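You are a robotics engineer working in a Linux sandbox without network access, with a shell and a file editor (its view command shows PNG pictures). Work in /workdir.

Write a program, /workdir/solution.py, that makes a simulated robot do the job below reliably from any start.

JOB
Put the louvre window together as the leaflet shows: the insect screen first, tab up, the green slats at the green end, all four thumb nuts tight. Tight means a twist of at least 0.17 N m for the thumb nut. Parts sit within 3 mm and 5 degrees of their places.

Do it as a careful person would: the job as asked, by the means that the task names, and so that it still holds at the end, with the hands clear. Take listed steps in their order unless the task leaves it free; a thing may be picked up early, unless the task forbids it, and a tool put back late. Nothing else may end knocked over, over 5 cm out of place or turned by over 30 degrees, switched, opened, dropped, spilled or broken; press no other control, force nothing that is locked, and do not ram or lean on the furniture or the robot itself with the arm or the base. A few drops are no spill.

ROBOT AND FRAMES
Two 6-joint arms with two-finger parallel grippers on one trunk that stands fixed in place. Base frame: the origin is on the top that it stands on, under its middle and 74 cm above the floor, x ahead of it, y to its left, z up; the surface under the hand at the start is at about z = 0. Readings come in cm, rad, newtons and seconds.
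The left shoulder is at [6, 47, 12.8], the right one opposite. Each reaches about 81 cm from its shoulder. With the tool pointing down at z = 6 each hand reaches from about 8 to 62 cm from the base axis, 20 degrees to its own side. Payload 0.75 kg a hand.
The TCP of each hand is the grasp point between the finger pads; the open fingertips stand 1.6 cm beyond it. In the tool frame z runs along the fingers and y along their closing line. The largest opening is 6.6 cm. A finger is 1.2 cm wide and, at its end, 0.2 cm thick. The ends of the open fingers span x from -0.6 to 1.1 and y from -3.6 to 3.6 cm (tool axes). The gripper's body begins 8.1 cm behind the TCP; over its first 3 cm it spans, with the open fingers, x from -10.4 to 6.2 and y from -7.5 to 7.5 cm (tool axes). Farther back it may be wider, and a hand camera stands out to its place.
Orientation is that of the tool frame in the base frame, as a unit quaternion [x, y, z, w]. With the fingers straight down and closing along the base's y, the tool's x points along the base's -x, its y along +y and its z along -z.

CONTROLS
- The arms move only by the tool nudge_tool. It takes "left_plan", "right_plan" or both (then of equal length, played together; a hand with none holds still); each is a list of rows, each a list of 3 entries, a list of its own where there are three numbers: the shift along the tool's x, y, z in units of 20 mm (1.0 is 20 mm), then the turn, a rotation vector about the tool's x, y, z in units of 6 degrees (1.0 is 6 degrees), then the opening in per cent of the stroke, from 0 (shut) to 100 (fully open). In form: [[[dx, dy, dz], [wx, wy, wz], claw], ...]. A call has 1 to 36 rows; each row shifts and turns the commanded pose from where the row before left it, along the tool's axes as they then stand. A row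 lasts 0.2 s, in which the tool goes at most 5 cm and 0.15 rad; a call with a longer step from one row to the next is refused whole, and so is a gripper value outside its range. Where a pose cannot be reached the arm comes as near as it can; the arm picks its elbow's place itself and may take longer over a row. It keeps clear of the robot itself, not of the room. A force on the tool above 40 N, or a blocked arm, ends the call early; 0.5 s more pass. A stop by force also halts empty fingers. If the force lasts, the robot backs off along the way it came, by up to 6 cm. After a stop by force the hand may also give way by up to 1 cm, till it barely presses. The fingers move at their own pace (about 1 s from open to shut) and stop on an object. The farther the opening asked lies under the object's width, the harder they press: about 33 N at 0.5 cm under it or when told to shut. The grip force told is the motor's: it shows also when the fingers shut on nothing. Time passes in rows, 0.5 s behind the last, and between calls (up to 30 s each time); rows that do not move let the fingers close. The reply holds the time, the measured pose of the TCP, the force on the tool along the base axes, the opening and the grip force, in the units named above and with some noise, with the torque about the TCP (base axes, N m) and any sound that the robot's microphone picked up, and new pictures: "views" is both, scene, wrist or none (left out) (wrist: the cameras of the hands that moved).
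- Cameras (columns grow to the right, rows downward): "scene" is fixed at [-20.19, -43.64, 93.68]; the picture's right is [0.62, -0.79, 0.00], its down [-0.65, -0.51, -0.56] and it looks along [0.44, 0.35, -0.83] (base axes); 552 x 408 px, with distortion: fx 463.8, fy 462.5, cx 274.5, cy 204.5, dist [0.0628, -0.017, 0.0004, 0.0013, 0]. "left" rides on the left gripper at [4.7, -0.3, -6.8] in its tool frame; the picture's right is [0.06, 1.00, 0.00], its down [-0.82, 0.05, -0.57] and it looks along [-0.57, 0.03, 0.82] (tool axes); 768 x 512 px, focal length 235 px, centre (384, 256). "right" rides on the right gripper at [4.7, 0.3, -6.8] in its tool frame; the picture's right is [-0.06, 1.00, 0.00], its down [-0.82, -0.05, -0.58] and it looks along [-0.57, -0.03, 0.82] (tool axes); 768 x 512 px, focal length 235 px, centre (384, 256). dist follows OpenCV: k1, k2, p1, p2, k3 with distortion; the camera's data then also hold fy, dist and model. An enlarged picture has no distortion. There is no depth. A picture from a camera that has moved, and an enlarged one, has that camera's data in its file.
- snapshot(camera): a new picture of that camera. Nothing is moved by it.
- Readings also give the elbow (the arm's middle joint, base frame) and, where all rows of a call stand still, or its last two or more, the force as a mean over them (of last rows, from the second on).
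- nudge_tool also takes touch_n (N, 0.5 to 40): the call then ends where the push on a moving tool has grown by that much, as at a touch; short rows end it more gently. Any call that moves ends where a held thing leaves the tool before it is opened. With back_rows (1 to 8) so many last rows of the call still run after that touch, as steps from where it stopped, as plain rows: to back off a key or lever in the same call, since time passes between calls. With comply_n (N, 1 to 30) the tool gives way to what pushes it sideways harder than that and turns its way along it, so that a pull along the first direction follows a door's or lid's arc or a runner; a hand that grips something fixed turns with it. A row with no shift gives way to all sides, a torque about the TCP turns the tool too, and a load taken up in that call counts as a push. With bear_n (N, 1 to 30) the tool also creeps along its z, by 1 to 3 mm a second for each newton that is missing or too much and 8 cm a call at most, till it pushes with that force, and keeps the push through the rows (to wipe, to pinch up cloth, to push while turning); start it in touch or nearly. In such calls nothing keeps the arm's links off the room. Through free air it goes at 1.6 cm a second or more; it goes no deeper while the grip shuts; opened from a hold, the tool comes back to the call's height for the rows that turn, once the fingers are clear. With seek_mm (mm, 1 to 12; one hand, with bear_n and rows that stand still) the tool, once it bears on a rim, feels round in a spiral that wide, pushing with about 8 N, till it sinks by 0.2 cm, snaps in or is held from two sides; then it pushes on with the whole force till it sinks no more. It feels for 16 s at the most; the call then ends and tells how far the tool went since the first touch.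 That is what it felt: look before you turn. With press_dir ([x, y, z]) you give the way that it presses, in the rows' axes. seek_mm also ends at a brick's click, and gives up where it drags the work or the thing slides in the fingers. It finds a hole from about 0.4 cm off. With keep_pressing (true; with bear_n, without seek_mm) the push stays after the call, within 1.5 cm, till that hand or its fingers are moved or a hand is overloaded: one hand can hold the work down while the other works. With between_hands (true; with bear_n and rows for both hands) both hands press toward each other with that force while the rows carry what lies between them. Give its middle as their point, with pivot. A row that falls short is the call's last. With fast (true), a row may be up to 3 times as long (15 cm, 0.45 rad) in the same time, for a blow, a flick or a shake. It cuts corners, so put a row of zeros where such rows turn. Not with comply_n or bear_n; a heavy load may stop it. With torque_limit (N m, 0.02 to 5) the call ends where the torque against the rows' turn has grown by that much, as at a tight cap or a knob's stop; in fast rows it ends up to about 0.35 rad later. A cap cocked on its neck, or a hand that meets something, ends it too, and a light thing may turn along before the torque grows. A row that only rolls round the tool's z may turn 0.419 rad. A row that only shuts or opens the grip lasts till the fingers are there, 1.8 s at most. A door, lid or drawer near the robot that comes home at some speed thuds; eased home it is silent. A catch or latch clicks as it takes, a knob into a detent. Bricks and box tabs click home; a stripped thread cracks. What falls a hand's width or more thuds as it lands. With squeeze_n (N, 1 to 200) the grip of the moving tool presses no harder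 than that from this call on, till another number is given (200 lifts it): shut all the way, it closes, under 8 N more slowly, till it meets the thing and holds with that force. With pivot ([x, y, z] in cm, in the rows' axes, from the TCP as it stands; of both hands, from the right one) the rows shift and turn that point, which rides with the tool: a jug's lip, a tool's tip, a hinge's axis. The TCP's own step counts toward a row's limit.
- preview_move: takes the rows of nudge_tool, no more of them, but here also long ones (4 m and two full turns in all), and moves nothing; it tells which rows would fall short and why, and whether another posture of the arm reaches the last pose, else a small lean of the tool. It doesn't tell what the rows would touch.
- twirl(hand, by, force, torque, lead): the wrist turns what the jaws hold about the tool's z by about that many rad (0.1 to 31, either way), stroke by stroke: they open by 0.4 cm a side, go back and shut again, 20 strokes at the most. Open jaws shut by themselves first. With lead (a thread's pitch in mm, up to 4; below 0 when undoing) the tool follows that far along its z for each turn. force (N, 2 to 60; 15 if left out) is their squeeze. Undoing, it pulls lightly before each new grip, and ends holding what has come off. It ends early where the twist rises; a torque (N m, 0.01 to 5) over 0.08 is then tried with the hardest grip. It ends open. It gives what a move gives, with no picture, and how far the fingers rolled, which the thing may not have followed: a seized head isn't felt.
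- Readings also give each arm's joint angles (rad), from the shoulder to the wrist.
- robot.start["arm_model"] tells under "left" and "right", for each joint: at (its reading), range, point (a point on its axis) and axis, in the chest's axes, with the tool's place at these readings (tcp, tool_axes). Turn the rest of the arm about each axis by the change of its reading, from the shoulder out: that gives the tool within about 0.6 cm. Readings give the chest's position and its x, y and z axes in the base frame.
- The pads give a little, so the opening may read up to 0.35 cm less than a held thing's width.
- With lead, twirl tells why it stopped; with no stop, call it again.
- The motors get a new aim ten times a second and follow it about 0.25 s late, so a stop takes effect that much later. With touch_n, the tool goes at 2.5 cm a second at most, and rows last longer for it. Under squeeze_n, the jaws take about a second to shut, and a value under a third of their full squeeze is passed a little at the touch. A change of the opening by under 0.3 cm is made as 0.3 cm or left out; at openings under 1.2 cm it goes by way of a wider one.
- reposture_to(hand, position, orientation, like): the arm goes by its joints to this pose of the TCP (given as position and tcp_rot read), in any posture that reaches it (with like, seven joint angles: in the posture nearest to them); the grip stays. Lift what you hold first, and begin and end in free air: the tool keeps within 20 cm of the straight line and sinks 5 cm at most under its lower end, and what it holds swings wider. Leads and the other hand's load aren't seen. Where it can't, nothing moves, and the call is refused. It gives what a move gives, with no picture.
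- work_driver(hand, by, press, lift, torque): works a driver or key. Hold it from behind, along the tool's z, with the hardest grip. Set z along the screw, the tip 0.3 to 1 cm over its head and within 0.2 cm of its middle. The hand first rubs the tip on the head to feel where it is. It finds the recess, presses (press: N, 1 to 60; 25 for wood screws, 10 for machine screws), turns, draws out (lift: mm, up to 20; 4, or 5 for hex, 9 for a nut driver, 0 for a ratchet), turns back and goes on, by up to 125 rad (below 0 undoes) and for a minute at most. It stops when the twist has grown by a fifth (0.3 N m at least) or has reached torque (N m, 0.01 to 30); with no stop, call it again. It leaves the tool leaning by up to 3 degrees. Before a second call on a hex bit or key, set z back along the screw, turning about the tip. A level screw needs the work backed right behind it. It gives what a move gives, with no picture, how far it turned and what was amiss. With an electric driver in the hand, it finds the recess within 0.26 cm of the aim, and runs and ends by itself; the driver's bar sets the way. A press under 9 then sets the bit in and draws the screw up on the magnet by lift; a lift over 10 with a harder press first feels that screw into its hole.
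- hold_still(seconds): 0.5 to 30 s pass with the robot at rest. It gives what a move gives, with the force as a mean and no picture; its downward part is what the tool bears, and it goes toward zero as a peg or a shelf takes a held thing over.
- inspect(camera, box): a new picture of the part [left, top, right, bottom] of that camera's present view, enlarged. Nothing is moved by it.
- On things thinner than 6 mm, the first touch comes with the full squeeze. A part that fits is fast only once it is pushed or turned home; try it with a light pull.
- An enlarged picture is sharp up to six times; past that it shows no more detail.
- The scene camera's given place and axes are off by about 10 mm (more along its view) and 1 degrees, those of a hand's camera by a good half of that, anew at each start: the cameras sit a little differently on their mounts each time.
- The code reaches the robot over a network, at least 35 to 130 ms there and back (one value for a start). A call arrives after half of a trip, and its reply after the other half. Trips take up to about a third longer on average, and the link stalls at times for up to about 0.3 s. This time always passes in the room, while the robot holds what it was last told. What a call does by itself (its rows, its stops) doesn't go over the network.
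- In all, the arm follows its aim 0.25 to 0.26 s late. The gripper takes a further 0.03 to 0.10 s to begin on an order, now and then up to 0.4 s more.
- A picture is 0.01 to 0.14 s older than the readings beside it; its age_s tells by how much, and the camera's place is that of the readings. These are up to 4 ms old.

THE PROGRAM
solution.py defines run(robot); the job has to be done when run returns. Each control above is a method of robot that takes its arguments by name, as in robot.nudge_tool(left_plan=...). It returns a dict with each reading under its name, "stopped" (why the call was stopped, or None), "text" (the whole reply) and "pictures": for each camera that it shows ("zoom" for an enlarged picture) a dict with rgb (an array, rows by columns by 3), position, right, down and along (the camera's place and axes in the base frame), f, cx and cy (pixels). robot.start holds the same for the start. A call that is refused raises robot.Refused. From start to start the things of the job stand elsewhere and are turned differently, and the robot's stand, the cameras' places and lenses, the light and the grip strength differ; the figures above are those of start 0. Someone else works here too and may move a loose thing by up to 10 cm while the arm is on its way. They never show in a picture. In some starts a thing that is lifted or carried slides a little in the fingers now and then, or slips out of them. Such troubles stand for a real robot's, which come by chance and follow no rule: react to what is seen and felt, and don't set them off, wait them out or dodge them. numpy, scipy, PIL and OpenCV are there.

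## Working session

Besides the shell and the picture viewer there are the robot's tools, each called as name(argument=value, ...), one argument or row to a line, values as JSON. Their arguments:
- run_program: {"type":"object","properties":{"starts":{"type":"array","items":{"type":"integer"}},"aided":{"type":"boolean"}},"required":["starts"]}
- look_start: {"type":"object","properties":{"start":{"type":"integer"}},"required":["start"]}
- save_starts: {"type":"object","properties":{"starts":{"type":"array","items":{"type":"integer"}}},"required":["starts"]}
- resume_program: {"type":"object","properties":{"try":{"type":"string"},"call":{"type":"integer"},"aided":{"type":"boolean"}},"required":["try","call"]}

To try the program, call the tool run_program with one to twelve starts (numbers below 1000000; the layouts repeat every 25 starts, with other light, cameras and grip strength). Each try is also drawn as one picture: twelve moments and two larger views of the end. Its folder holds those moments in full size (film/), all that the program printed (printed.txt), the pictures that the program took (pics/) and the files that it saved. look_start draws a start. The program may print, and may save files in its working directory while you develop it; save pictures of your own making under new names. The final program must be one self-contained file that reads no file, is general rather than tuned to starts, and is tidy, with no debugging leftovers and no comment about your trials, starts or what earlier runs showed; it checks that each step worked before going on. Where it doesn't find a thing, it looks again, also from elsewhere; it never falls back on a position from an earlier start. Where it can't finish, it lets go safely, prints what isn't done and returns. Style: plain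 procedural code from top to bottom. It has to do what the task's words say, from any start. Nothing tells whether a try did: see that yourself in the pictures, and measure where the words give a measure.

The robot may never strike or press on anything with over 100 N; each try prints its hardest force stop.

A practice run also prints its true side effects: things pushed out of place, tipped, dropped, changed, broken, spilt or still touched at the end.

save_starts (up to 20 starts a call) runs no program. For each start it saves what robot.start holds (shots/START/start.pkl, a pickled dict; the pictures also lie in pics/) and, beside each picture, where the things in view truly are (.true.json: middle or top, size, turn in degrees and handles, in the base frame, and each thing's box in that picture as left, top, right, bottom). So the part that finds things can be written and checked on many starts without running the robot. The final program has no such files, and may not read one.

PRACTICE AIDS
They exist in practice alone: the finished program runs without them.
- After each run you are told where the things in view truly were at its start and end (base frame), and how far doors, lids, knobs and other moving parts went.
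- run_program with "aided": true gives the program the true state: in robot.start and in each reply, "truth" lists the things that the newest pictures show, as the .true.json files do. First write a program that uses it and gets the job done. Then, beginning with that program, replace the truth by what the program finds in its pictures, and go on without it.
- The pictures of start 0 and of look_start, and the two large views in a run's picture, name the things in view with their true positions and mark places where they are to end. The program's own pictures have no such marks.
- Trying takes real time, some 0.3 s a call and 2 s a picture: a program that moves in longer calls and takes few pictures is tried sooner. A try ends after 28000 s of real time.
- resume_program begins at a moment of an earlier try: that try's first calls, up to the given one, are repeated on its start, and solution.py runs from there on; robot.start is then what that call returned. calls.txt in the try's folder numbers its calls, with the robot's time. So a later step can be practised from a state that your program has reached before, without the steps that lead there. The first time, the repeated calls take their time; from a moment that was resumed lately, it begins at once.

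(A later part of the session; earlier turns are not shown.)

```bash
cd /workdir && ls && wc -l src/*.py && cat src/g_steps.py
```

```text
__pycache__
build.py
dev0.py
devkit.py
dv.py
e1.py
e2.py
e3.py
e4.py
e5.py
e6.py
e7.py
ed.py
final_v1.py
fing.pkl
geo0.py
geo1.py
kin.py
kin2.py
last.py
mk12.py
mont.py
pics
r9.sh
rp.py
runs
shots
solution.py
src
src_bak1
src_bak2
src_bak3
src_bak4
src_bak5
st1.py
start0
t.py
t1.py
t10.py
t11.py
t12.py
t13.py
t14.py
t15.py
t2.py
t3.py
t4.py
t5.py
t6.py
t7.py
t8.py
t9.py
t_finger.py
t_finger2.py
t_finger3.py
t_off.py
t_search.py
t_shapes.py
tab.py
v
x1.py
x10.py
x11.py
x12.py
x13.py
x14.py
x15.py
x16.py
x17.py
x18.py
x2.py
x3.py
x4.py
x5.py
x6.py
x7.py
x8.py
x9.py
xdrop.py
   67 src/a_base.py
  191 src/b_shapes.py
  289 src/c_vision.py
  265 src/d_arms.py
  165 src/e_seeing.py
  310 src/f_handling.py
  435 src/g_steps.py
   88 src/h_run.py
 1810 total


# ---------------------------------------------------------------- the steps of the leaflet

def facing(T, yaw):
    """This pose or its half turn, whichever points more nearly this way."""
    return T if abs(wrap(yaw_of(T) - yaw)) <= np.pi / 2 else T @ flat(0, 0, np.pi)


def fit_screen(left, right, frame, screen, again):
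    """The right hand takes the screen by its tab and lowers it past the side bars and the rails onto the ledges."""
    screen["place"] = inv(frame["T"]) @ facing(frame["T"], 0) @ pose(EZ * LEDGE_H)
    corners, heading = np.array([(x, y, 0) for x, y in oblong(SCREEN_L, SCREEN_W)]), yaw_of(screen["place"])
    if not right["held"]:
        if again:
            locate(right, screen, [frame], [frame["T"] @ screen["place"]])
        else:
            find(right, screen, 90 * DEG, [frame])
        screen["T"] = facing(screen["T"], yaw_of(frame["T"] @ screen["place"]))
        if in_place(frame, screen, inv(frame["T"]) @ screen["T"], corners):
            return
        grasp = upright(0, 0, TIPS + 0.85, 90 * DEG)
        lift(right, screen, take(right, screen, grasp, 3.5, 2 * TAB_HALF[0], [frame], 0 if again else 4))
    bring(right, frame, flat(0, 0, heading, STUD_TOP + 1.5))
    watch(left, frame["T"][:3, 3] + EZ * 6, -70 * DEG, 42 * DEG, 35)
    relate(frame, screen, right, left)
    enter(right, frame, left, flat(0, 0, heading, FRAME_H), EY, corners)
    enter(right, frame, left, flat(0, 0, heading, RAIL_H), EX, corners, guided=True)
    leave(right, frame, left, corners, 3.0)


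def survey_rack(left, frame):
    """Finds the board with the slats; gives it with its slats in the order of fitting, the green ones first."""
    slats = [{"kind": "slat", "mix": ANY, "number": number} for number in range(6)]
    rack = {"kind": "rack", "shape": rack_shape(slats), "T": flat(*frame["T"][:2, 3] + (0, 24), -90 * DEG)}
    top = np.linspace((-7.5, 0, SLAT[2] - 0.5), (7.5, 0, SLAT[2] - 0.5))
    for yaw in (-45, -20, -65):
        view = find(left, rack, yaw * DEG, [frame])
        greens = np.array([tint(view, apply(rack["seen"] @ slot(k), top)) @ (-1, 1, 0) for k in range(6)])
        order = np.argsort(-greens)
        dev_log("greens", greens) #DEV
        if np.isfinite(greens).all() and greens[order[1]] - greens[order[2]] > 0.12:
            rack["slats"] = [slats[k] for k in [*sorted(order[:2]), *sorted(order[2:])]]
            for k, slat in enumerate(rack["slats"]):
                mix = GREEN if k < 2 else ANY
                slat.update(mix=mix, shape=slat_shape(mix), place=groove(k))
            return rack
    raise RuntimeError("the green slats cannot be told from the white ones")


def groove(k, out=0.0):
    """The pose in the frame of a slat in the k-th groove from the green end, drawn out by so much."""
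    return pose(GROOVE_END - k * GROOVE_PITCH * EX - out * GROOVE_DOWN, np.column_stack([EY, -GROOVE_UP, -GROOVE_DOWN]))


def turn_frame(left, right, frame, rack, again):
    """Slides the frame round till its grooves slope away from the left arm, which can then reach into them."""
    edge = apply(rack["T"], [(x, y, 0) for x, y in oblong(*BOARD_HALF)])[:, 1].min()
    goal = flat(25, min(edge - FRAME_L - 1.8, -4), -90 * DEG)
    side = -np.sign(frame["T"][1, 1] + 0.3 * frame["T"][0, 1])
    grip = take(right, frame, upright(0, side * STUD_Y, FRAME_H - 0.4, np.pi), 5.5, FRAME_W - LINER_IN)
    stages = [right["tool"] @ grip, goal]
    if gap(*stages)[1] > 20 * DEG:
        stages[1:1] = [flat(25, edge - 22, yaw) for yaw in (yaw_of(frame["T"]), yaw_of(goal))]
    else:
        stages[1] = goal @ flat(0, 0, 0.6 * yaw_of(inv(frame["T"]) @ goal))      # the frame lags in the fingers
    follow(right, [T @ inv(grip) for A, B in zip(stages, stages[1:]) for T in straight(A, B, 1.0)], free=False)
    let_go(right, 5.5)
    back_off(right, 7)
    frame["T"] = goal
    find(right, frame, 55 * DEG)
    dev_log("turned", frame["T"][:2, 3], yaw_of(frame["T"]) / DEG, "goal", goal[:2, 3]) #DEV
    if gap(frame["T"], goal)[0] > 1.5 or gap(frame["T"], goal)[1] > 8 * DEG:
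        raise RuntimeError("the frame could not be turned")


def slat_grasp():
    return upright(-2.3, 0, SLAT[2] - 1.4, 0)


def locate_slat(left, frame, rack, slat):
    """Finds a slat that may have fallen; gives it also in the axes of one that lies flat."""
    home = rack["T"] @ slot(slat["number"])
    last, first = slat.get("T", home) @ inv(LYING), slat.get("taken from", home) @ inv(LYING)
    lying = {"kind": "slat", "shape": placed(slat["shape"], LYING), "T": last, "taken from": first}
    locate(left, lying, [rack, frame], [T @ inv(LYING) for T in (home, frame["T"] @ slat["place"])])
    slat["T"] = facing(right_way_up(lying["T"] @ LYING, SLAT[2]), yaw_of(home))
    return lying


def take_leaning_slat(left, slat, neighbour):
    """Squeezes a slat upright against the neighbour that it leans on, and takes it where it then stands higher."""
    along, foot = (inv(neighbour) @ slat["T"])[:2, 3]

    def tool(across, z):
        return neighbour @ upright(along, np.sign(foot) * across, z - SLOT_FOOT + TIPS, 0)

    widths = np.linspace(min(abs(foot) + 1.5, STROKE), 1.4, 9)
    left["opening"] = widths[0] / STROKE * 100
    travel(left, tool(widths[0] / 2 - 0.7, 8))
    settle(left, tool(widths[0] / 2 - 0.7, BOARD_H), -EZ, np.zeros((1, 3)), (0.3, 0.15, 0.1), 3)
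    for width in widths[1:]:
        left["opening"] = width / STROKE * 100
        move(left, tool(width / 2 - 0.7, BOARD_H + 0.05), step=0.2, free=False)
        dev_log("  squeeze", left["width"], (left["tool"] - tool(width / 2 - 0.7, BOARD_H))[:3, 3], DEV["reply"]["left_ft_force"], DEV["reply"]["left_gripper_force"]) #DEV
    dev_draw(look(left), [], [], "sq") #DEV
    move(left, tool(0.1, SLOT_FOOT + SLAT[2] + 0.25), tool(0.35, SLOT_FOOT + SLAT[2] + 0.25), step=0.5)
    if not shut_on(left, 2 * SLAT[1]):
        raise RuntimeError("a leaning slat could not be gripped")
    lift(left, slat, inv(tool(0, left["tool"][2, 3] - TIPS)) @ neighbour @ pose((along, 0, BOARD_H - SLOT_FOOT)))


def take_lying_slat(left, rack, lying, others):
    """Takes a slat by its long edges. On the board, where its neighbours leave the fingers no room, the fingertips
    first drag it lengthwise till its end is clear."""
    lying["T"] = facing(lying["T"], bearing(left, lying["T"][:3, 3]))
    slope, (along, _, height) = lying["T"][2, 1], (inv(facing(rack["T"], yaw_of(lying["T"]))) @ lying["T"])[:3, 3]
    grasp = upright(0, np.clip(slope, -0.2, 0.2), TIPS + 0.4 + 0.5 * abs(slope), 0)
    if height > BOARD_H + 1:
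        grasp = upright(0, 0, TIPS - 0.4, 0)
    elif height > BOARD_H - 0.4 and lying["T"][2, 2] > 0.99:
        grasp, left["opening"] = upright(-4.5, 0, TIPS - 0.9, 0), 60.0
        pressing, pull = lying["T"] @ upright(0, 0, TIPS + 0.6, 90 * DEG), -lying["T"][:3, 0] * (7 + along)
        travel(left, pressing)
        send(left, still_rows(left, 8), bear_n=3)
        dev_log("  bearing", (inv(pressing) @ left["tool"])[:3, 3], DEV["reply"]["left_ft_force"]) #DEV
        follow(left, straight(left["tool"], shifted(left["tool"], pull), 0.4), free=False, bear_n=3)
        dev_log("  dragged", (inv(pressing) @ left["tool"])[:3, 3], DEV["reply"]["left_ft_force"]) #DEV
        lying["T"] = shifted(lying["T"], pull)
    return take(left, lying, grasp, STROKE, SLAT[2], others, 0, by_edges=True)


def change_grip(left, right, slat):
    """The right hand holds the slat by its end and stands it up, while the left one takes it anew by its faces."""
    meeting, standing = flat(28, 12, -90 * DEG, 24) @ pose(R=turn(-EY * 30 * DEG)), pose(-EZ * SLAT[2] / 2)
    if left["held"]:
        travel(left, meeting @ (LYING if left["width"] > 2 else standing) @ inv(left["grip"]))
        hand_over(left, right, upright(SLAT[0] - 0.6, 0, SLAT[2] / 2, np.pi, 90 * DEG), 2 * SLAT[1])
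    move(right, meeting @ standing @ inv(right["grip"]))
    hand_over(right, left, slat_grasp(), 2 * SLAT[1])
    slat["badly held"] = False
    park(right)


def recover_slat(left, rack, slat, lying, standing, others):
    """Gets a slat into the left hand, whether it stands, leans on one of those that stand, or lies."""
    top, slat["badly held"] = apply(slat["T"], EZ * SLAT[2]), True
    props = [T for T in (rack["T"] @ slot(other["number"]) for other in standing) if abs(apply(inv(T), top)[1]) < 1.2]
    if props and top[2] > BOARD_H + 1.2 and slat["T"][2, 3] < BOARD_H + 1:
        take_leaning_slat(left, slat, props[0])
    elif slat["T"][2, 2] > np.cos(40 * DEG):
        slat["badly held"] = False
        lift(left, slat, take(left, slat, slat_grasp(), 2.4, 2 * SLAT[1], others, 0))
    else:
        lift(left, slat, take_lying_slat(left, rack, lying, others) @ LYING)


def fit_slat(left, right, frame, rack, k, again):
    """The left hand takes the next slat from the board and slides it down the k-th pair of grooves."""
    slat, ends = rack["slats"][k], np.array([(e * SLAT[0], 0, 0) for e in (1, -1)])
    if not again:
        rack["shape"], stand = rack_shape(rack["slats"][k:]), slot(slat["number"])
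        lift(left, slat, take(left, rack, stand @ slat_grasp(), 2.4, 2 * SLAT[1], [frame]) @ stand)
    elif not left["held"] and not right["held"]:
        rack["shape"] = rack_shape(rack["slats"][k + 1:])
        find(left, rack, -60 * DEG, [frame])
        lying = locate_slat(left, frame, rack, slat)
        if in_place(frame, slat, inv(frame["T"]) @ slat["T"], ends + EZ * SLAT[2]):
            return
        recover_slat(left, rack, slat, lying, rack["slats"][k + 1:], [rack, frame])
    if slat.get("badly held"):
        change_grip(left, right, slat)
    bring(left, frame, groove(k, 9))
    watch(right, apply(frame["T"], groove(k, 8.6)[:3, 3] + EZ * 2), 110 * DEG, (50 if k < 5 else 38) * DEG, 24)
    relate(frame, slat, left, right)
    mouth = (FRAME_H - GROOVE_END[2]) / np.sin(GROOVE_SLOPE)
    enter(left, frame, right, groove(k, mouth), EX, ends, bias=(0, 0.12, 0))
    leave(left, frame, right, ends + EZ * SLAT[2], 1.5)


def fit_strip(left, right, frame, strip, side, again):
    """The right hand lays a cover strip over the two studs of one side bar."""
    strip["place"], flush = [flat(0, side * STUD_Y, np.pi, z) for z in (FRAME_H, STUD_TOP)]
    holes = np.array([(e * STUD_X, 0, 0) for e in (1, -1)])
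    if not right["held"]:
        if again:
            locate(right, strip, [frame], [frame["T"] @ strip["place"]])
        else:
            find(right, strip, 45 * DEG, [frame])
        if in_place(frame, strip, facing(inv(frame["T"]) @ strip["T"], np.pi), holes):
            return
        strip["T"] = facing(strip["T"], 30 * DEG)
        grasp = upright(-2.2, 0, TIPS + (0.05 if strip["T"][2, 3] > 0.9 else 0.3), 0)
        lift(right, strip, take(right, strip, grasp, 4.0, 2 * STRIP[1], (), 0 if again else 4))
    bring(right, frame, flush @ pose(EZ * 2))
    watch(left, apply(frame["T"], (-2, side * STUD_Y, STUD_TOP)), (-50 if side > 0 else -115) * DEG, 42 * DEG, 28)
    relate(frame, strip, right, left)
    enter(right, frame, left, flush, EX, holes, aside=(-0.1, 0.1, 0))
    leave(right, frame, left, holes, 4.0)
    park(left)


def by_distance(arms, point):
    return sorted(arms, key=lambda arm: np.linalg.norm(point - arm["shoulder"]))


def overlook(arms, centre, dip, distance):
    """A view of this place from the hand that is nearer to it; the other one makes room."""
    arm, idle = by_distance(arms, centre)
    park(idle)
    watch(arm, centre, bearing(arm, centre), dip, distance)
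    return look(arm)[0]


def nuts_in_sight(view, centre, others, ways):
    """The loose nuts round a place, on the table, the board or a cover strip; the nearest comes first. The ways
    in which they may lie are given as quarter turns from upright."""
    found, nuts = [], []
    for z in (0, BOARD_H, SEAT):
        for turns in ways:
            kind, form = ("wheel", wheel_shape()) if turns == 1 else ("nut", nut_shape(turns == 2))
            model = {"kind": kind, "shape": form, "T": flat(*centre[:2], 0, z), "turns": turns}
            found += [(share - 0.04 * turns, dict(model, T=T)) for T, _, share in sightings(view, model, others, 20)
                      if z == 0 or inside(T[:3, 3] - EZ * 0.3, others)]
    for share, nut in sorted(found, key=lambda item: -item[0]):
        dev_log("  nut", share, nut["T"][:3, 3], "OVER" if nut["turns"] else "") #DEV
        if all(gap(nut["T"], other["T"])[0] > 2 for other in nuts):
            nuts.append(nut)
    return sorted(nuts, key=lambda nut: np.linalg.norm(nut["T"][:3, 3] - centre))


def find_nuts(arms, frame, rack, places):
    """Looks at these places, round the board and round the frame till it sees a loose nut, last for one on its rim;
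    gives it and its neighbours."""
    by_board = ((3, 15), (20, 8), (-16, 8), (-8, 17), (13, 17), (-22, -2), (20, -3))
    around = [rack["T"][:3, 3] + (x, y, 0) for x, y in by_board]
    around += [frame["T"][:3, 3] + (x, y, 0) for x, y in ((-14, 0), (0, -19), (16, -6))]
    for ways in ((0, 2), (1,)):
        for centre in np.maximum([*places, *around], (8, -60, 0)) * (1, 1, 0):
            for nut in nuts_in_sight(overlook(arms, centre, 72 * DEG, 32), centre, [frame, rack], ways):
                place = nut["T"][:3, 3]
                nuts = nuts_in_sight(overlook(arms, place, 52 * DEG, 22), place, [frame, rack], ways)
                if nuts and np.linalg.norm(nuts[0]["T"][:3, 3] - place) < 3:
                    return nuts
    raise RuntimeError("a thumb nut was not found")


def nut_grasp(yaw, lean=0.0, height=0.95):
    return upright(0, 0, height, yaw, lean) @ pose(-EZ)


def nut_approach(arm, frame, rack, nuts):
    """How to turn and lean the hand over the first nut so that it has room; it leans only where it must."""
    T = nuts[0]["T"]
    blocks = [(frame, (FRAME_L, FRAME_W, STUD_TOP)), (rack, (*BOARD_HALF, BOARD_H))]
    blocks = [(thing["T"], size) for thing, size in blocks if not inside(T[:3, 3] - EZ * 0.3, [thing]) or T[2, 3] < 1]
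    blocks += [(other["T"], (NUT_R, NUT_R, NUT_H)) for other in nuts[1:]]
    hand = [(x, y, z) for z, ends, half in HAND for x in ends for y in np.linspace(-half, half, 5)]

    def worth(way):
        tool, room = T @ nut_grasp(*way), 1.5
        for place, size in blocks:
            beyond = np.abs(apply(inv(place) @ tool, hand)) - size
            room = min(room, (np.linalg.norm(np.maximum(beyond, 0), axis=1) + np.minimum(beyond.max(1), 0)).min())
        strain = 20 * sum(gap(in_reach(arm, tool), tool)) + 0.3 * abs(way[0] - ahead)
        return room - strain - (way[1] != 0) - abs(way[1])

    ahead = wrap(bearing(arm, T[:3, 3]) - yaw_of(T))
    yaws = [np.pi * round(ahead / np.pi)] if nuts[0]["turns"] == 1 else ahead + np.arange(-90, 91, 15) * DEG
    return max(((yaw, lean * DEG) for yaw in yaws for lean in range(-24, 25, 8)), key=worth)


def turn_nut_over(arm, nut, stand):
    """Rolls a nut that stands between the open fingers from its top onto its rim, and from there onto its hub."""
    for middle, grip_height, next_middle in ((0.6, 0.9, NUT_R), (NUT_R, NUT_R, 0.98))[-nut["turns"]:]:
        grasp, rest = stand @ nut_grasp(0, -37 * DEG, grip_height), stand @ pose(EZ * next_middle, turn(-EY * 85 * DEG))
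        move(arm, shifted(arm["tool"], EZ), shifted(grasp, EZ))
        settle(arm, grasp, -EZ, EZ[None], (0.15, 0.2, 0.15), 4)
        if not shut_on(arm, 2 * NUT_R):
            raise RuntimeError("a thumb nut could not be turned over")
        hold(arm, nut, inv(arm["tool"]) @ stand @ pose(EZ * middle))
        move(arm, shifted(arm["tool"], EZ * 1.2), shifted(rest @ inv(arm["grip"]), EZ * 1.2))
        set_down(arm, rest, 4.4)


def fetch_nut(arms, frame, rack, nut, stud):
    """Takes a loose nut from straight above, unless one sits on the stud already. One that has fallen over, or that
    the hand has to lean for, is first stood in the open: on the board, or where the screen lay."""
    places = [nut[key][:3, 3] for key in ("T", "taken from") if key in nut]
    for _ in range(4):
        nuts = find_nuts(arms, frame, rack, places)
        nut.update(nuts[0])
        if np.linalg.norm(apply(inv(frame["T"]), nut["T"][:3, 3])[:2] - stud) < 1:
            return
        arm = by_distance(arms, nut["T"][:3, 3])[0]
        yaw, lean = nut_approach(arm, frame, rack, nuts)
        dev_log("approach", nut["T"][:3, 3], yaw / DEG, lean / DEG) #DEV
        lift(arm, nut, take(arm, nut, nut_grasp(yaw, lean), 4.0, 2 * NUT_R, [frame, rack]))
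        if not lean and not nut["turns"]:
            return
        dev_log("NOTE to the board", nut["taken from"][:2, 3], lean / DEG, nut["turns"]) #DEV
        stand = flat(*rack["T"][:2, 3], 0, BOARD_H) if arm["side"] > 0 else flat(*frame["T"][:2, 3] + (8, -22), 0)
        travel(arm, shifted(stand @ flat(0, 0, -yaw) @ inv(arm["grip"]), EZ * 2))
        set_down(arm, stand @ flat(0, 0, -yaw), 4.4)
        if nut["turns"]:
            turn_nut_over(arm, nut, stand)
        back_off(arm, 5)
        places = [stand[:3, 3]]
    raise RuntimeError("no thumb nut could be taken upright")


def nut_place(arm, stud, z):
    """The pose in the frame of the held nut over a point, with the hand's camera looking along the frame."""
    turned = flat(0, 0, 0 if arm["side"] > 0 else np.pi) @ upright(0, 0, 0, 0) @ arm["grip"]
    return flat(*stud, yaw_of(turned), z)


def pass_nut(left, right, frame, nut):
    """The left hand sets its nut down on the near cover strip, as far along as it reaches; the right hand takes it."""
    for along in (-4, -7.2, -12.2):
        nut["place"] = nut_place(left, (along, -STUD_Y), SEAT)
        above = shifted(frame["T"] @ nut["place"] @ inv(left["grip"]), EZ)
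        if gap(in_reach(left, above), above)[1] < DEG:
            break
    dev_log("NOTE pass at", along) #DEV
    bring(left, frame, nut["place"] @ pose(EZ * 3))
    watch_nut(right, frame, nut)
    relate(frame, nut, left, right)
    set_down(left, frame["seen"] @ nut["place"], 4.0)
    back_off(left, 4)
    park(left)
    nut["T"] = flat(*(frame["T"] @ nut["place"])[:2, 3], 0, SEAT)
    lift(right, nut, take(right, nut, nut_grasp(90 * DEG), 4.0, 2 * NUT_R, [frame], 3))


def watch_nut(watcher, frame, nut):
    target = apply(frame["T"], nut["place"][:3, 3])
    watch(watcher, target, np.arctan2(target[1] - 48 * watcher["side"], target[0] - 27), 28 * DEG, 27)


def start_nut(arm, frame, watcher, stud):
    """Presses the held nut lightly onto the pointed tip of its stud; gives the height of its base."""
    nut = arm["held"]
    nut["place"], flush = [nut_place(arm, stud, z) for z in (SEAT, STUD_TOP)]
    bring(arm, frame, flush @ pose(EZ * 3))
    watch_nut(watcher, frame, nut)
    relate(frame, nut, arm, watcher)
    for x, y in ((0, 0), (0, 0), *circle(0.14, 4), *oblong(0.14, 0.14)):
        aim = flush @ pose((x, y - 0.05, 0))
        settle(arm, tool_for(arm, frame, aim @ pose(EZ * 0.4)), -EZ, arm["grip"][None, :3, 3], (0.07, 0.07, 0.3), 6)
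        move(arm, tool_for(arm, frame, aim @ pose(-EZ * 0.4)), step=0.15, free=False)
        offset = (inv(flush) @ relate(frame, nut, arm, watcher))[:3, 3]
        dev_log("started", offset, DEV["reply"][arm["name"] + "_ft_force"]) #DEV
        if np.hypot(*offset[:2]) < 0.28 and offset[2] < -0.09:
            return frame["seen"][2, 3] + STUD_TOP - 0.2
        move(arm, shifted(arm["tool"], EZ * 1.5), step=0.5, free=False)
        relate(frame, nut, arm, watcher)
    raise RuntimeError("a nut does not go onto its stud")


def regrip_nut(arm, base, angle):
    """Opens, rolls back to this angle and grips the nut again, whose base is at that height. An odd number of
    quarter turns between two grips keeps the hand centred on it."""
    centre = np.append(arm["tool"][:2, 3], base + TIPS + 0.6)
    let_go(arm, 4.8)
    roll(arm, angle)
    if np.abs(arm["tool"][:3, 3] - centre).max() > 0.2:
        settle(arm, pose(centre, arm["tool"][:3, :3]), -0.5 * EZ, np.zeros((1, 3)), (0.15, 0.15, 0.2), 4)
    return shut_on(arm, 2 * NUT_R)


def resume_nut(arm, frame, watcher, nut, stud):
    """Grips a nut anew that sits on its stud; gives the height of its base."""
    frame["seen"], nut["place"], arm["opening"] = frame["T"], flat(*stud, 0, SEAT), 70.0
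    nut["T"] = frame["T"] @ nut["place"] @ pose(EZ * 0.3)
    travel(arm, upright(*nut["T"][:2, 3], SEAT + 5, bearing(arm, nut["T"][:3, 3])))
    watch_nut(watcher, frame, nut)
    base = frame["seen"][2, 3] + max(relate(frame, nut, arm, watcher)[2, 3], SEAT)
    around = pose((*nut["T"][:2, 3], base + TIPS + 0.6), arm["tool"][:3, :3])
    settle(arm, around, -EZ, np.zeros((1, 3)), (0.15, 0.15, 0.2), 4)
    if not shut_on(arm, 2 * NUT_R):
        raise RuntimeError("a thumb nut could not be gripped")
    return base


def tighten(arm, frame, base):
    """Screws the nut down stroke by stroke from this height; gives the twist that it takes in the end."""
    sense, torque = np.sign(arm["axis"][5] @ arm["home"][:3, 2]), arm["name"] + "_torque"
    seat, arm["held"] = frame["seen"][2, 3] + SEAT, None
    for stroke in range(14):
        start = arm["q"][5]
        reply = roll(arm, 2.3 * sense, 0.2, torque_limit=0.14)
        base = max(base - abs(arm["q"][5] - start) * PITCH, seat)
        dev_log("stroke", arm["tool"][:3, 3], arm["q"][5], arm["width"], reply[arm["name"] + "_ft_force"], reply[torque]) #DEV
        if reply["stopped"] or reply[torque][2] > TIGHT:
            break
        if not regrip_nut(arm, base, -2.3 * sense):
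            return 0.0
        if stroke < 1:
            move(arm, shifted(arm["tool"], -EZ * 0.15), free=False)
    twists = []
    for _ in range(4):
        for _ in range(2):
            twists.append(roll(arm, arm["aim"][5] + 0.2 * sense, 0.1)[torque][2])
            dev_log("twist", twists, arm["tool"][:3, 3], arm["q"][5], arm["width"]) #DEV
            if twists[-1] > 1.75 * TIGHT:
                return twists[-1]
        if not regrip_nut(arm, base, arm["q"][5] - np.copysign(np.pi / 2, arm["q"][5])):
            break
    return max(twists)


def fit_nut(left, right, frame, rack, nut, stud, again):
    """The hand that is nearer to the stud screws a thumb nut onto it and checks its twist and its seat."""
    if not left["held"] and not right["held"]:
        fetch_nut((left, right), frame, rack, nut, stud)
    arm, watcher = by_distance((left, right), apply(frame["T"], (*stud, 0)))
    if right["held"]:
        arm, watcher = right, left
    elif left["held"] and arm is right:
        pass_nut(left, right, frame, nut)
    base = start_nut(arm, frame, watcher, stud) if arm["held"] else resume_nut(arm, frame, watcher, nut, stud)
    twist_reached = tighten(arm, frame, base)
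    let_go(arm, 4.0)
    nut["T"] = flat(*arm["tool"][:2, 3], 0, frame["seen"][2, 3] + SEAT)
    frame["seen"] = shifted(frame["seen"], (nut["T"] - frame["seen"] @ nut["place"])[:3, 3])
    back_off(arm, 3)
    place = relate(frame, nut, arm, watcher)
    dev_log("nut done", twist_reached, (place - nut["place"])[:3, 3]) #DEV
    if twist_reached < 1.35 * TIGHT or gap(place, nut["place"])[0] > 0.3:
        raise RuntimeError("a thumb nut is not tight")
    print(f"A thumb nut is tight, at {twist_reached:.2f} N m.")
    build_in(frame, nut)
    frame["T"] = flat(*frame["seen"][:2, 3], yaw_of(frame["seen"]))
    park(right)
```

```bash
cd /workdir && cat src/a_base.py src/d_arms.py src/h_run.py
```

```text
"""Puts the louvre window together: the insect screen, six slats, two cover strips and four thumb nuts.

Every part is found by fitting the edges of its shape to the pictures of the hand cameras. While one hand fits a
part, the other one watches from the side. Poses are 4 x 4 matrices, in the base frame unless said otherwise.
"""

import cv2
import numpy as np
from scipy.optimize import least_squares
from scipy.spatial.transform import Rotation

# ---------------------------------------------------------------- geometry (cm, rad)

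EX, EY, EZ = np.eye(3)
DEG = np.pi / 180


def turn(vector):
    return cv2.Rodrigues(np.array(vector, float))[0]


def rotvec(R):
    return Rotation.from_matrix(R).as_rotvec()


def pose(position=(0, 0, 0), R=np.eye(3)):
    T = np.eye(4)
    T[:3, :3], T[:3, 3] = R, position
    return T


def flat(x, y, yaw, z=0.0):
    return pose((x, y, z), turn(EZ * yaw))


def inv(T):
    return pose(-T[:3, :3].T @ T[:3, 3], T[:3, :3].T)


def apply(T, points):
    return np.asarray(points, float) @ T[:3, :3].T + T[:3, 3]


def shifted(T, by):
    return pose(T[:3, 3] + by, T[:3, :3])


def yaw_of(T):
    return np.arctan2(T[1, 0], T[0, 0])


def wrap(angle):
    return (angle + np.pi) % (2 * np.pi) - np.pi


def unit(v):
    return v / np.maximum(np.linalg.norm(v, axis=-1, keepdims=True), 1e-9)


def gap(A, B):
    """Distance and angle between two poses."""
    return np.linalg.norm(A[:3, 3] - B[:3, 3]), np.linalg.norm(rotvec(A[:3, :3].T @ B[:3, :3]))


def between(A, B, share):
    R = A[:3, :3] @ turn(rotvec(A[:3, :3].T @ B[:3, :3]) * share)
    return pose(A[:3, 3] + (B[:3, 3] - A[:3, 3]) * share, R)


# ---------------------------------------------------------------- arms

JOINTS = [0, 1, 3, 4, 5, 6]
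DOWN = np.diag([-1.0, 1.0, -1.0])
TIPS, WRIST, STROKE = 1.6, 20.0, 6.6            # fingertips beyond the TCP, wrist behind it, largest opening
STRAIGHTEST_ELBOW = 0.45


def new_arm(robot, name):
    """All that is kept of one arm: its model and its errors, its readings and its aim, and what it holds."""
    model, start = robot.start["arm_model"][name], robot.start
    arm = {key: np.array(model[key], float)[JOINTS] for key in ("at", "point", "axis", "range")}
    arm["axis"] = unit(arm["axis"])
    arm["range"][2, 0] = STRAIGHTEST_ELBOW
    arm.update(robot=robot, name=name, side=1 if name == "left" else -1, held=None, opening=100.0,
               chest=pose(start["chest position"]), errors=np.zeros(9), learnt=np.zeros((2, 6)),
               home=pose(model["tcp"], Rotation.from_matrix(np.array(model["tool_axes"]).T).as_matrix()))
    take_reading(arm, start)
    arm["aim"], arm["command"] = arm["q"], forward(arm, arm["q"])[0]
    arm["shoulder"] = apply(arm["chest"], arm["point"][1])
    return arm


def forward(arm, q):
    """The tool pose that these joint angles read as, and its Jacobian."""
    T, axes, points = arm["chest"], [], []
    for axis, point, angle in zip(arm["axis"], arm["point"], q - arm["at"]):
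        axes.append(T[:3, :3] @ axis)
        points.append(apply(T, point))
        R = turn(axis * angle)
        T = T @ pose(point - R @ point, R)
    T = T @ arm["home"]
    return T, np.hstack([np.cross(axes, T[:3, 3] - points), axes]).T


def twist(A, B):
    """The shift and turn, in base axes, that lead from pose A to pose B."""
    return np.concatenate([B[:3, 3] - A[:3, 3], rotvec(B[:3, :3] @ A[:3, :3].T)])


def solve(arm, T, q):
    """The joint angles near these that read as this pose, or None."""
    for _ in range(40):
        now, J = forward(arm, q)
        miss = twist(now, T)
        if np.abs(miss).max() < 2e-4:
            return q
        step = np.linalg.lstsq(J, miss, rcond=None)[0]
        q = q + step / max(1, np.abs(step).max() / 0.3)
    return None


def true_pose(arm, q, errors=None):
    """Where the tool really is; the errors are six joint offsets and a shift of the arm's foot."""
    errors = arm["errors"] if errors is None else errors
    return shifted(forward(arm, q + errors[:6])[0], errors[6:9])


def joints_for(arm, T, near=None):
    """The joint readings at which the tool is really at T, or None if that is out of reach."""
    offsets = arm["errors"][:6]
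    q = solve(arm, shifted(T, -arm["errors"][6:]), (arm["q"] if near is None else near) + offsets)
    if q is not None and (q - offsets > arm["range"][:, 0]).all() and (q - offsets < arm["range"][:, 1] - 0.03).all():
        return q - offsets
    return None


def take_reading(arm, reply):
    name = arm["name"]
    angles = np.array(reply[name + "_joint angles"])[JOINTS]
    q = solve(arm, pose(reply[name + "_position"], Rotation.from_quat(reply[name + "_tcp_rot"]).as_matrix()), angles)
    arm["q"] = angles if q is None or np.abs(q - angles).max() > 0.01 else q
    arm["tool"], arm["width"] = true_pose(arm, arm["q"]), reply[name + "_width"]
    if arm["held"]:
        arm["held"]["T"] = arm["tool"] @ arm["grip"]


def lag(arm, q, way):
    """How far each joint comes to rest from its aim, going up (way 1) or down (way -1)."""
    radius = np.linalg.norm(forward(arm, q)[1][:3, 0])
    rising = np.array([-5, 0, -3, -4, -5, -6]) / 1000 + arm["learnt"][0]
    falling = np.array([5, 0.92 * radius, 14, 4, 6, 6]) / 1000 + arm["learnt"][1]
    return np.where(way > 0, rising, falling)


def rows_to(arm, T):
    """The rows that take the commanded pose to T."""
    start, (distance, angle) = arm["command"], gap(arm["command"], T)
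    count, rows = max(1, int(np.ceil(max(distance / 4.5, angle / 0.14)))), []
    for k in range(1, count + 1):
        there = between(start, T, k / count)
        step, arm["command"] = inv(arm["command"]) @ there, there
        rows.append([(step[:3, 3] / 2).tolist(), (rotvec(step[:3, :3]) / DEG / 6).tolist(), arm["opening"]])
    return rows


def still_rows(arm, count):
    return [[[0, 0, 0], [0, 0, 0], arm["opening"]]] * count


def note_reply(arm, reply):
    """Takes the readings over, and raises where a part was lost or the arm did not get through its move."""
    take_reading(arm, reply)
    take_reading(arm["other"], reply)
    short = "out of reach" in reply["text"]
    if reply["stopped"] or short:
        arm["aim"] = idle_aim(arm)
        arm["command"] = forward(arm, arm["aim"])[0]
        dev_log("STOP", arm["name"], reply["stopped"] or "short") #DEV
    dev_reply(arm, reply) #DEV
    for hand in (arm, arm["other"]):
        if hand["held"] and hand["width"] < max(0.4 * hand["held width"], hand["held width"] - 1.2):
            part, hand["held"] = hand["held"], None
            dev_log("NOTE lost", part["kind"], hand["tool"][:3, 3], "from", part["taken from"][:3, 3]) #DEV
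            raise RuntimeError(f"the {part['kind']} slipped out of the fingers")
    if short or (reply["stopped"] and "torque grew" not in reply["stopped"]):
        raise RuntimeError(f"the {arm['name']} hand was stopped on its way")
    return reply


def send(arm, rows, **options):
    for first in range(0, len(rows), 36):
        plan = {arm["name"] + "_plan": rows[first:first + 36]}
        reply = note_reply(arm, arm["robot"].nudge_tool(**plan, **options))
        if reply["stopped"]:
            break
    return reply


def follow(arm, path, free=True, rest=0, **options):
    """Takes the tool through these true poses, one a row, with each joint led by its friction lag."""
    q = stuck = arm["q"]
    aim = np.clip(arm["aim"], q - lag(arm, q, -1), q - lag(arm, q, 1))
    way, run, aims = np.zeros(6), np.zeros(6), []
    for goal in path:
        q = joints_for(arm, goal, q)
        if q is None:
            raise RuntimeError(f"the {arm['name']} hand cannot reach {goal[:3, 3].round(1)}")
        onward = np.sign(q - stuck) == way
        moving = onward | (np.abs(q - stuck) > 0.0012)
        run = np.where(moving & ~onward, 0, run) + moving * np.abs(q - stuck)
        way = np.where(moving, np.sign(q - stuck), way)
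        aim, stuck = np.where(moving, q - lag(arm, q, way), aim), np.where(moving, q, stuck)
        aims.append(aim)
    arm["aim"] = aim
    rows = [row for aim in aims for row in rows_to(arm, forward(arm, aim)[0])]
    send(arm, rows + still_rows(arm, rest), **options)
    if free:
        miss = np.where(run > 0.006, np.clip(arm["q"] - stuck, -0.015, 0.015), 0)
        arm["learnt"] = np.clip(arm["learnt"] + miss * np.where([way > 0, way < 0], 0.5, 0.25), -0.025, 0.025)


def straight(A, B, step=2.0):
    """Poses along a straight line, eased at both ends."""
    distance, angle = gap(A, B)
    count = int(np.ceil(max(distance / step, angle / min(0.09, step / 15)))) + 1
    shares = np.arange(1, count + 1) / count
    return [between(A, B, share - 0.1 * np.sin(2 * np.pi * share)) for share in shares]


def move(arm, *goals, step=2.0, free=True):
    starts = [arm["tool"], *goals]
    follow(arm, [T for A, B in zip(starts, goals) for T in straight(A, B, step)], free)


def idle_aim(arm):
    """The aim that pulls no joint either way."""
    return arm["q"] - (lag(arm, arm["q"], 1) + lag(arm, arm["q"], -1)) / 2


def relax(arm):
    """Takes the pull off all joints, so that the hand stays where it is and presses on nothing."""
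    arm["aim"] = idle_aim(arm)
    return send(arm, rows_to(arm, forward(arm, arm["aim"])[0]))


def resync(arm):
    """Gives the arm an absolute aim where it is, as the relative rows drift; for free air only."""
    aim = idle_aim(arm)
    T = forward(arm, aim)[0]
    try:
        reply = arm["robot"].reposture_to(hand=arm["name"], position=T[:3, 3].tolist(),
                                          orientation=Rotation.from_matrix(T[:3, :3]).as_quat().tolist(),
                                          like=np.insert(aim, 2, 0).tolist())
    except arm["robot"].Refused:
        dev_log("NOTE resync refused", arm["name"], arm["tool"][:3, 3], arm["q"]) #DEV
        DEV["calls"] += 1 #DEV
        return
    arm["aim"], arm["command"], arm["learnt"] = aim, T, arm["learnt"] - 0.5 * arm["learnt"].mean(0)
    note_reply(arm, reply)


def upright(x, y, z, yaw, lean=0.0):
    """A tool pose whose camera looks along `yaw`, with the fingers leaning that way from straight down."""
    return pose((x, y, z), turn(EZ * yaw) @ turn(-EY * lean) @ DOWN)


def bearing(arm, point):
    return np.arctan2(*(point - arm["shoulder"])[1::-1])


def in_reach(arm, T):
    """This pose, leant and shifted to or from the shoulder as far as the arm needs to get there."""
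    out = (T[:3, 3] - arm["shoulder"]) * (1, 1, 0)
    T, way, out = shifted(T, unit(out) * max(11 - np.linalg.norm(out), 0)), np.sign(np.linalg.norm(out) - 30), unit(out)
    for k in range(30):
        R = turn(np.cross(out, EZ) * way * min(k, 12) * 2.5 * DEG) @ T[:3, :3]
        leant = pose(T[:3, 3] - out * way * max(k - 12, 0), R)
        wrist = leant[:3, 3] - WRIST * R[:, 2] - arm["shoulder"]
        if np.linalg.norm(wrist) < 59.0 and (way > 0 or wrist @ out > 16.5):
            break
    return leant


def travel(arm, goal, height=15.0):
    """Goes up to a safe height, over and down to the goal; the wrist turns the way its range allows."""
    start = arm["tool"]
    top = max(height, goal[2, 3])
    raised = shifted(start, EZ * max(top - start[2, 3], 0) * (start[2, 3] < height))
    over = shifted(goal, EZ * (top - goal[2, 3]))
    path = [in_reach(arm, T) for T in straight(start, raised)] if start[2, 3] < height - 0.5 else []
    first, last = joints_for(arm, in_reach(arm, raised)), posture(arm, in_reach(arm, over))
    if first is None or last is None:
        raise RuntimeError(f"the {arm['name']} hand has no way to {goal[:3, 3].round(1)}")
    count = max(len(straight(raised, over)), int(np.abs(last - first).max() / 0.09))
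    for share in np.arange(1, count + 1) / count:
        share -= 0.1 * np.sin(2 * np.pi * share)
        R = true_pose(arm, first + (last - first) * share)[:3, :3]
        path.append(in_reach(arm, pose(clear_of_foot(arm, between(raised, over, share)[:3, 3], goal, start), R)))
    if top - goal[2, 3] > 0.1:
        path += [in_reach(arm, T) for T in straight(over, goal)[:-1]] + [goal]
    follow(arm, path)
    resync(arm)


def clear_of_foot(arm, point, *ends):
    """Pushes a point of a path out to where the hand passes well clear of the arm's own foot."""
    least = min([22.0] + [np.linalg.norm((T[:3, 3] - arm["shoulder"])[:2]) for T in ends])
    out = (point - arm["shoulder"]) * (1, 1, 0)
    return point + unit(out) * max(least - np.linalg.norm(out), 0)


def posture(arm, T):
    """Joint angles for a pose with the elbow up, or None if that is out of reach."""
    swing, sense = bearing(arm, T[:3, 3] - WRIST * T[:3, 2]), arm["axis"][0, 2]
    yaw = np.arctan2(-T[1, 0] - T[0, 1], T[1, 1] - T[0, 0])
    return joints_for(arm, T, np.array([sense * swing, 0.1, 1.5, 0, 1.4, sense * wrap(swing - yaw)]))


def roll(arm, to, step=0.4, **options):
    """Turns the last joint alone to this angle."""
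    angle = to - arm["aim"][5]
    count = max(1, int(np.ceil(abs(angle) / step)))
    arm["aim"] = arm["aim"] + angle * np.eye(6)[5]
    about = angle * np.sign(arm["axis"][5] @ arm["home"][:3, 2])
    arm["command"] = arm["command"] @ flat(0, 0, about)
    return send(arm, [[[0, 0, 0], [0, 0, about / count / DEG / 6], arm["opening"]]] * count, **options)


def set_grip(arm, width, **options):
    """Opens or shuts the fingers to this width."""
    arm["opening"] = float(np.clip(width / STROKE * 100, 0, 100))
    return send(arm, still_rows(arm, 2), **options)


# ---------------------------------------------------------------- the job

def stand_clear(arms):
    """Draws both hands back from the work and parks them; what they hold they keep."""
    for arm in sorted(arms, key=lambda hand: hand["held"] is not None):
        if not arm["held"]:
            set_grip(arm, min(arm["width"] + 1.5, STROKE))
        if arm["tool"][2, 3] < 15 or arm["other"]["held"]:
            back_off(arm, 7)
        park(arm)


def persist(step, left, right, frame, *things):
    """Does a step; where it goes wrong, looks where the frame is and begins it anew."""
    for tries in range(6):
        try:
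            if tries:
                stand_clear((left, right))
                looker = left if right["held"] else right
                find(looker, frame, -looker["side"] * 55 * DEG)
                park(looker)
            return step(left, right, frame, *things, again=tries > 0)
        except RuntimeError as trouble:
            last = trouble
            dev_log("NOTE retry", trouble) #DEV
    raise last


def give_up(arms):
    """Puts what the hands hold back where it was taken, and parks them."""
    stand_clear(arms)
    for arm in arms:
        if arm["held"]:
            travel(arm, shifted(arm["held"]["taken from"] @ inv(arm["grip"]), EZ * 3))
            put_back(arm)
            park(arm)


def run(robot):
    left, right = arms = wake(robot)
    frame = {"kind": "frame", "shape": frame_shape(), "T": flat(31, -5, 0), "parts": []}
    undone = ["the insect screen", "the slats", "the cover strips", "the thumb nuts"]
    cell = {"arms": arms, "frame": frame} #DEV
    try:
        calibrate(arms, frame)
        dev_save("cal", cell) #DEV
        rack = survey_rack(left, frame)
        cell["rack"] = rack #DEV
        park(left)

        screen = {"kind": "screen", "shape": screen_shape(), "T": flat(*frame["T"][:2, 3] - (0, 23), 0)}
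        persist(fit_screen, left, right, frame, screen)
        park(left)
        undone.pop(0)
        dev_save("screen", cell) #DEV

        persist(turn_frame, left, right, frame, rack)
        park(right)
        for k in range(6):
            dev_save(f"slat{k}", cell) #DEV
            persist(fit_slat, left, right, frame, rack, k)
        park(left)
        undone.pop(0)

        for side in (1, -1):
            dev_save(f"strip{side}", cell) #DEV
            strip = {"kind": "strip", "shape": strip_shape(), "T": flat(36, frame["T"][1, 3] - 36, 0, STRIP_REST)}
            persist(fit_strip, left, right, frame, strip, side)
        park(right)
        undone.pop(0)

        rack["shape"] = rack_shape([])
        for stud in ((-STUD_X, STUD_Y), (STUD_X, -STUD_Y), (STUD_X, STUD_Y), (-STUD_X, -STUD_Y)):
            dev_save(f"nut{len(frame['parts']) - 9}", cell) #DEV
            persist(fit_nut, left, right, frame, rack, {}, stud)
        undone.pop(0)
        park(left)
        print("The louvre window is together.")
    except (RuntimeError, robot.Refused) as trouble:
        print(f"Stopped, as {trouble}. Not done: {', '.join(undone) or 'parking the hands'}.")
        dev_log("FAILED", trouble) #DEV
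        try:
            give_up(arms)
        except (RuntimeError, robot.Refused) as trouble:
            print(f"The hands could not be cleared, as {trouble}.")
    dev_summary() #DEV
```

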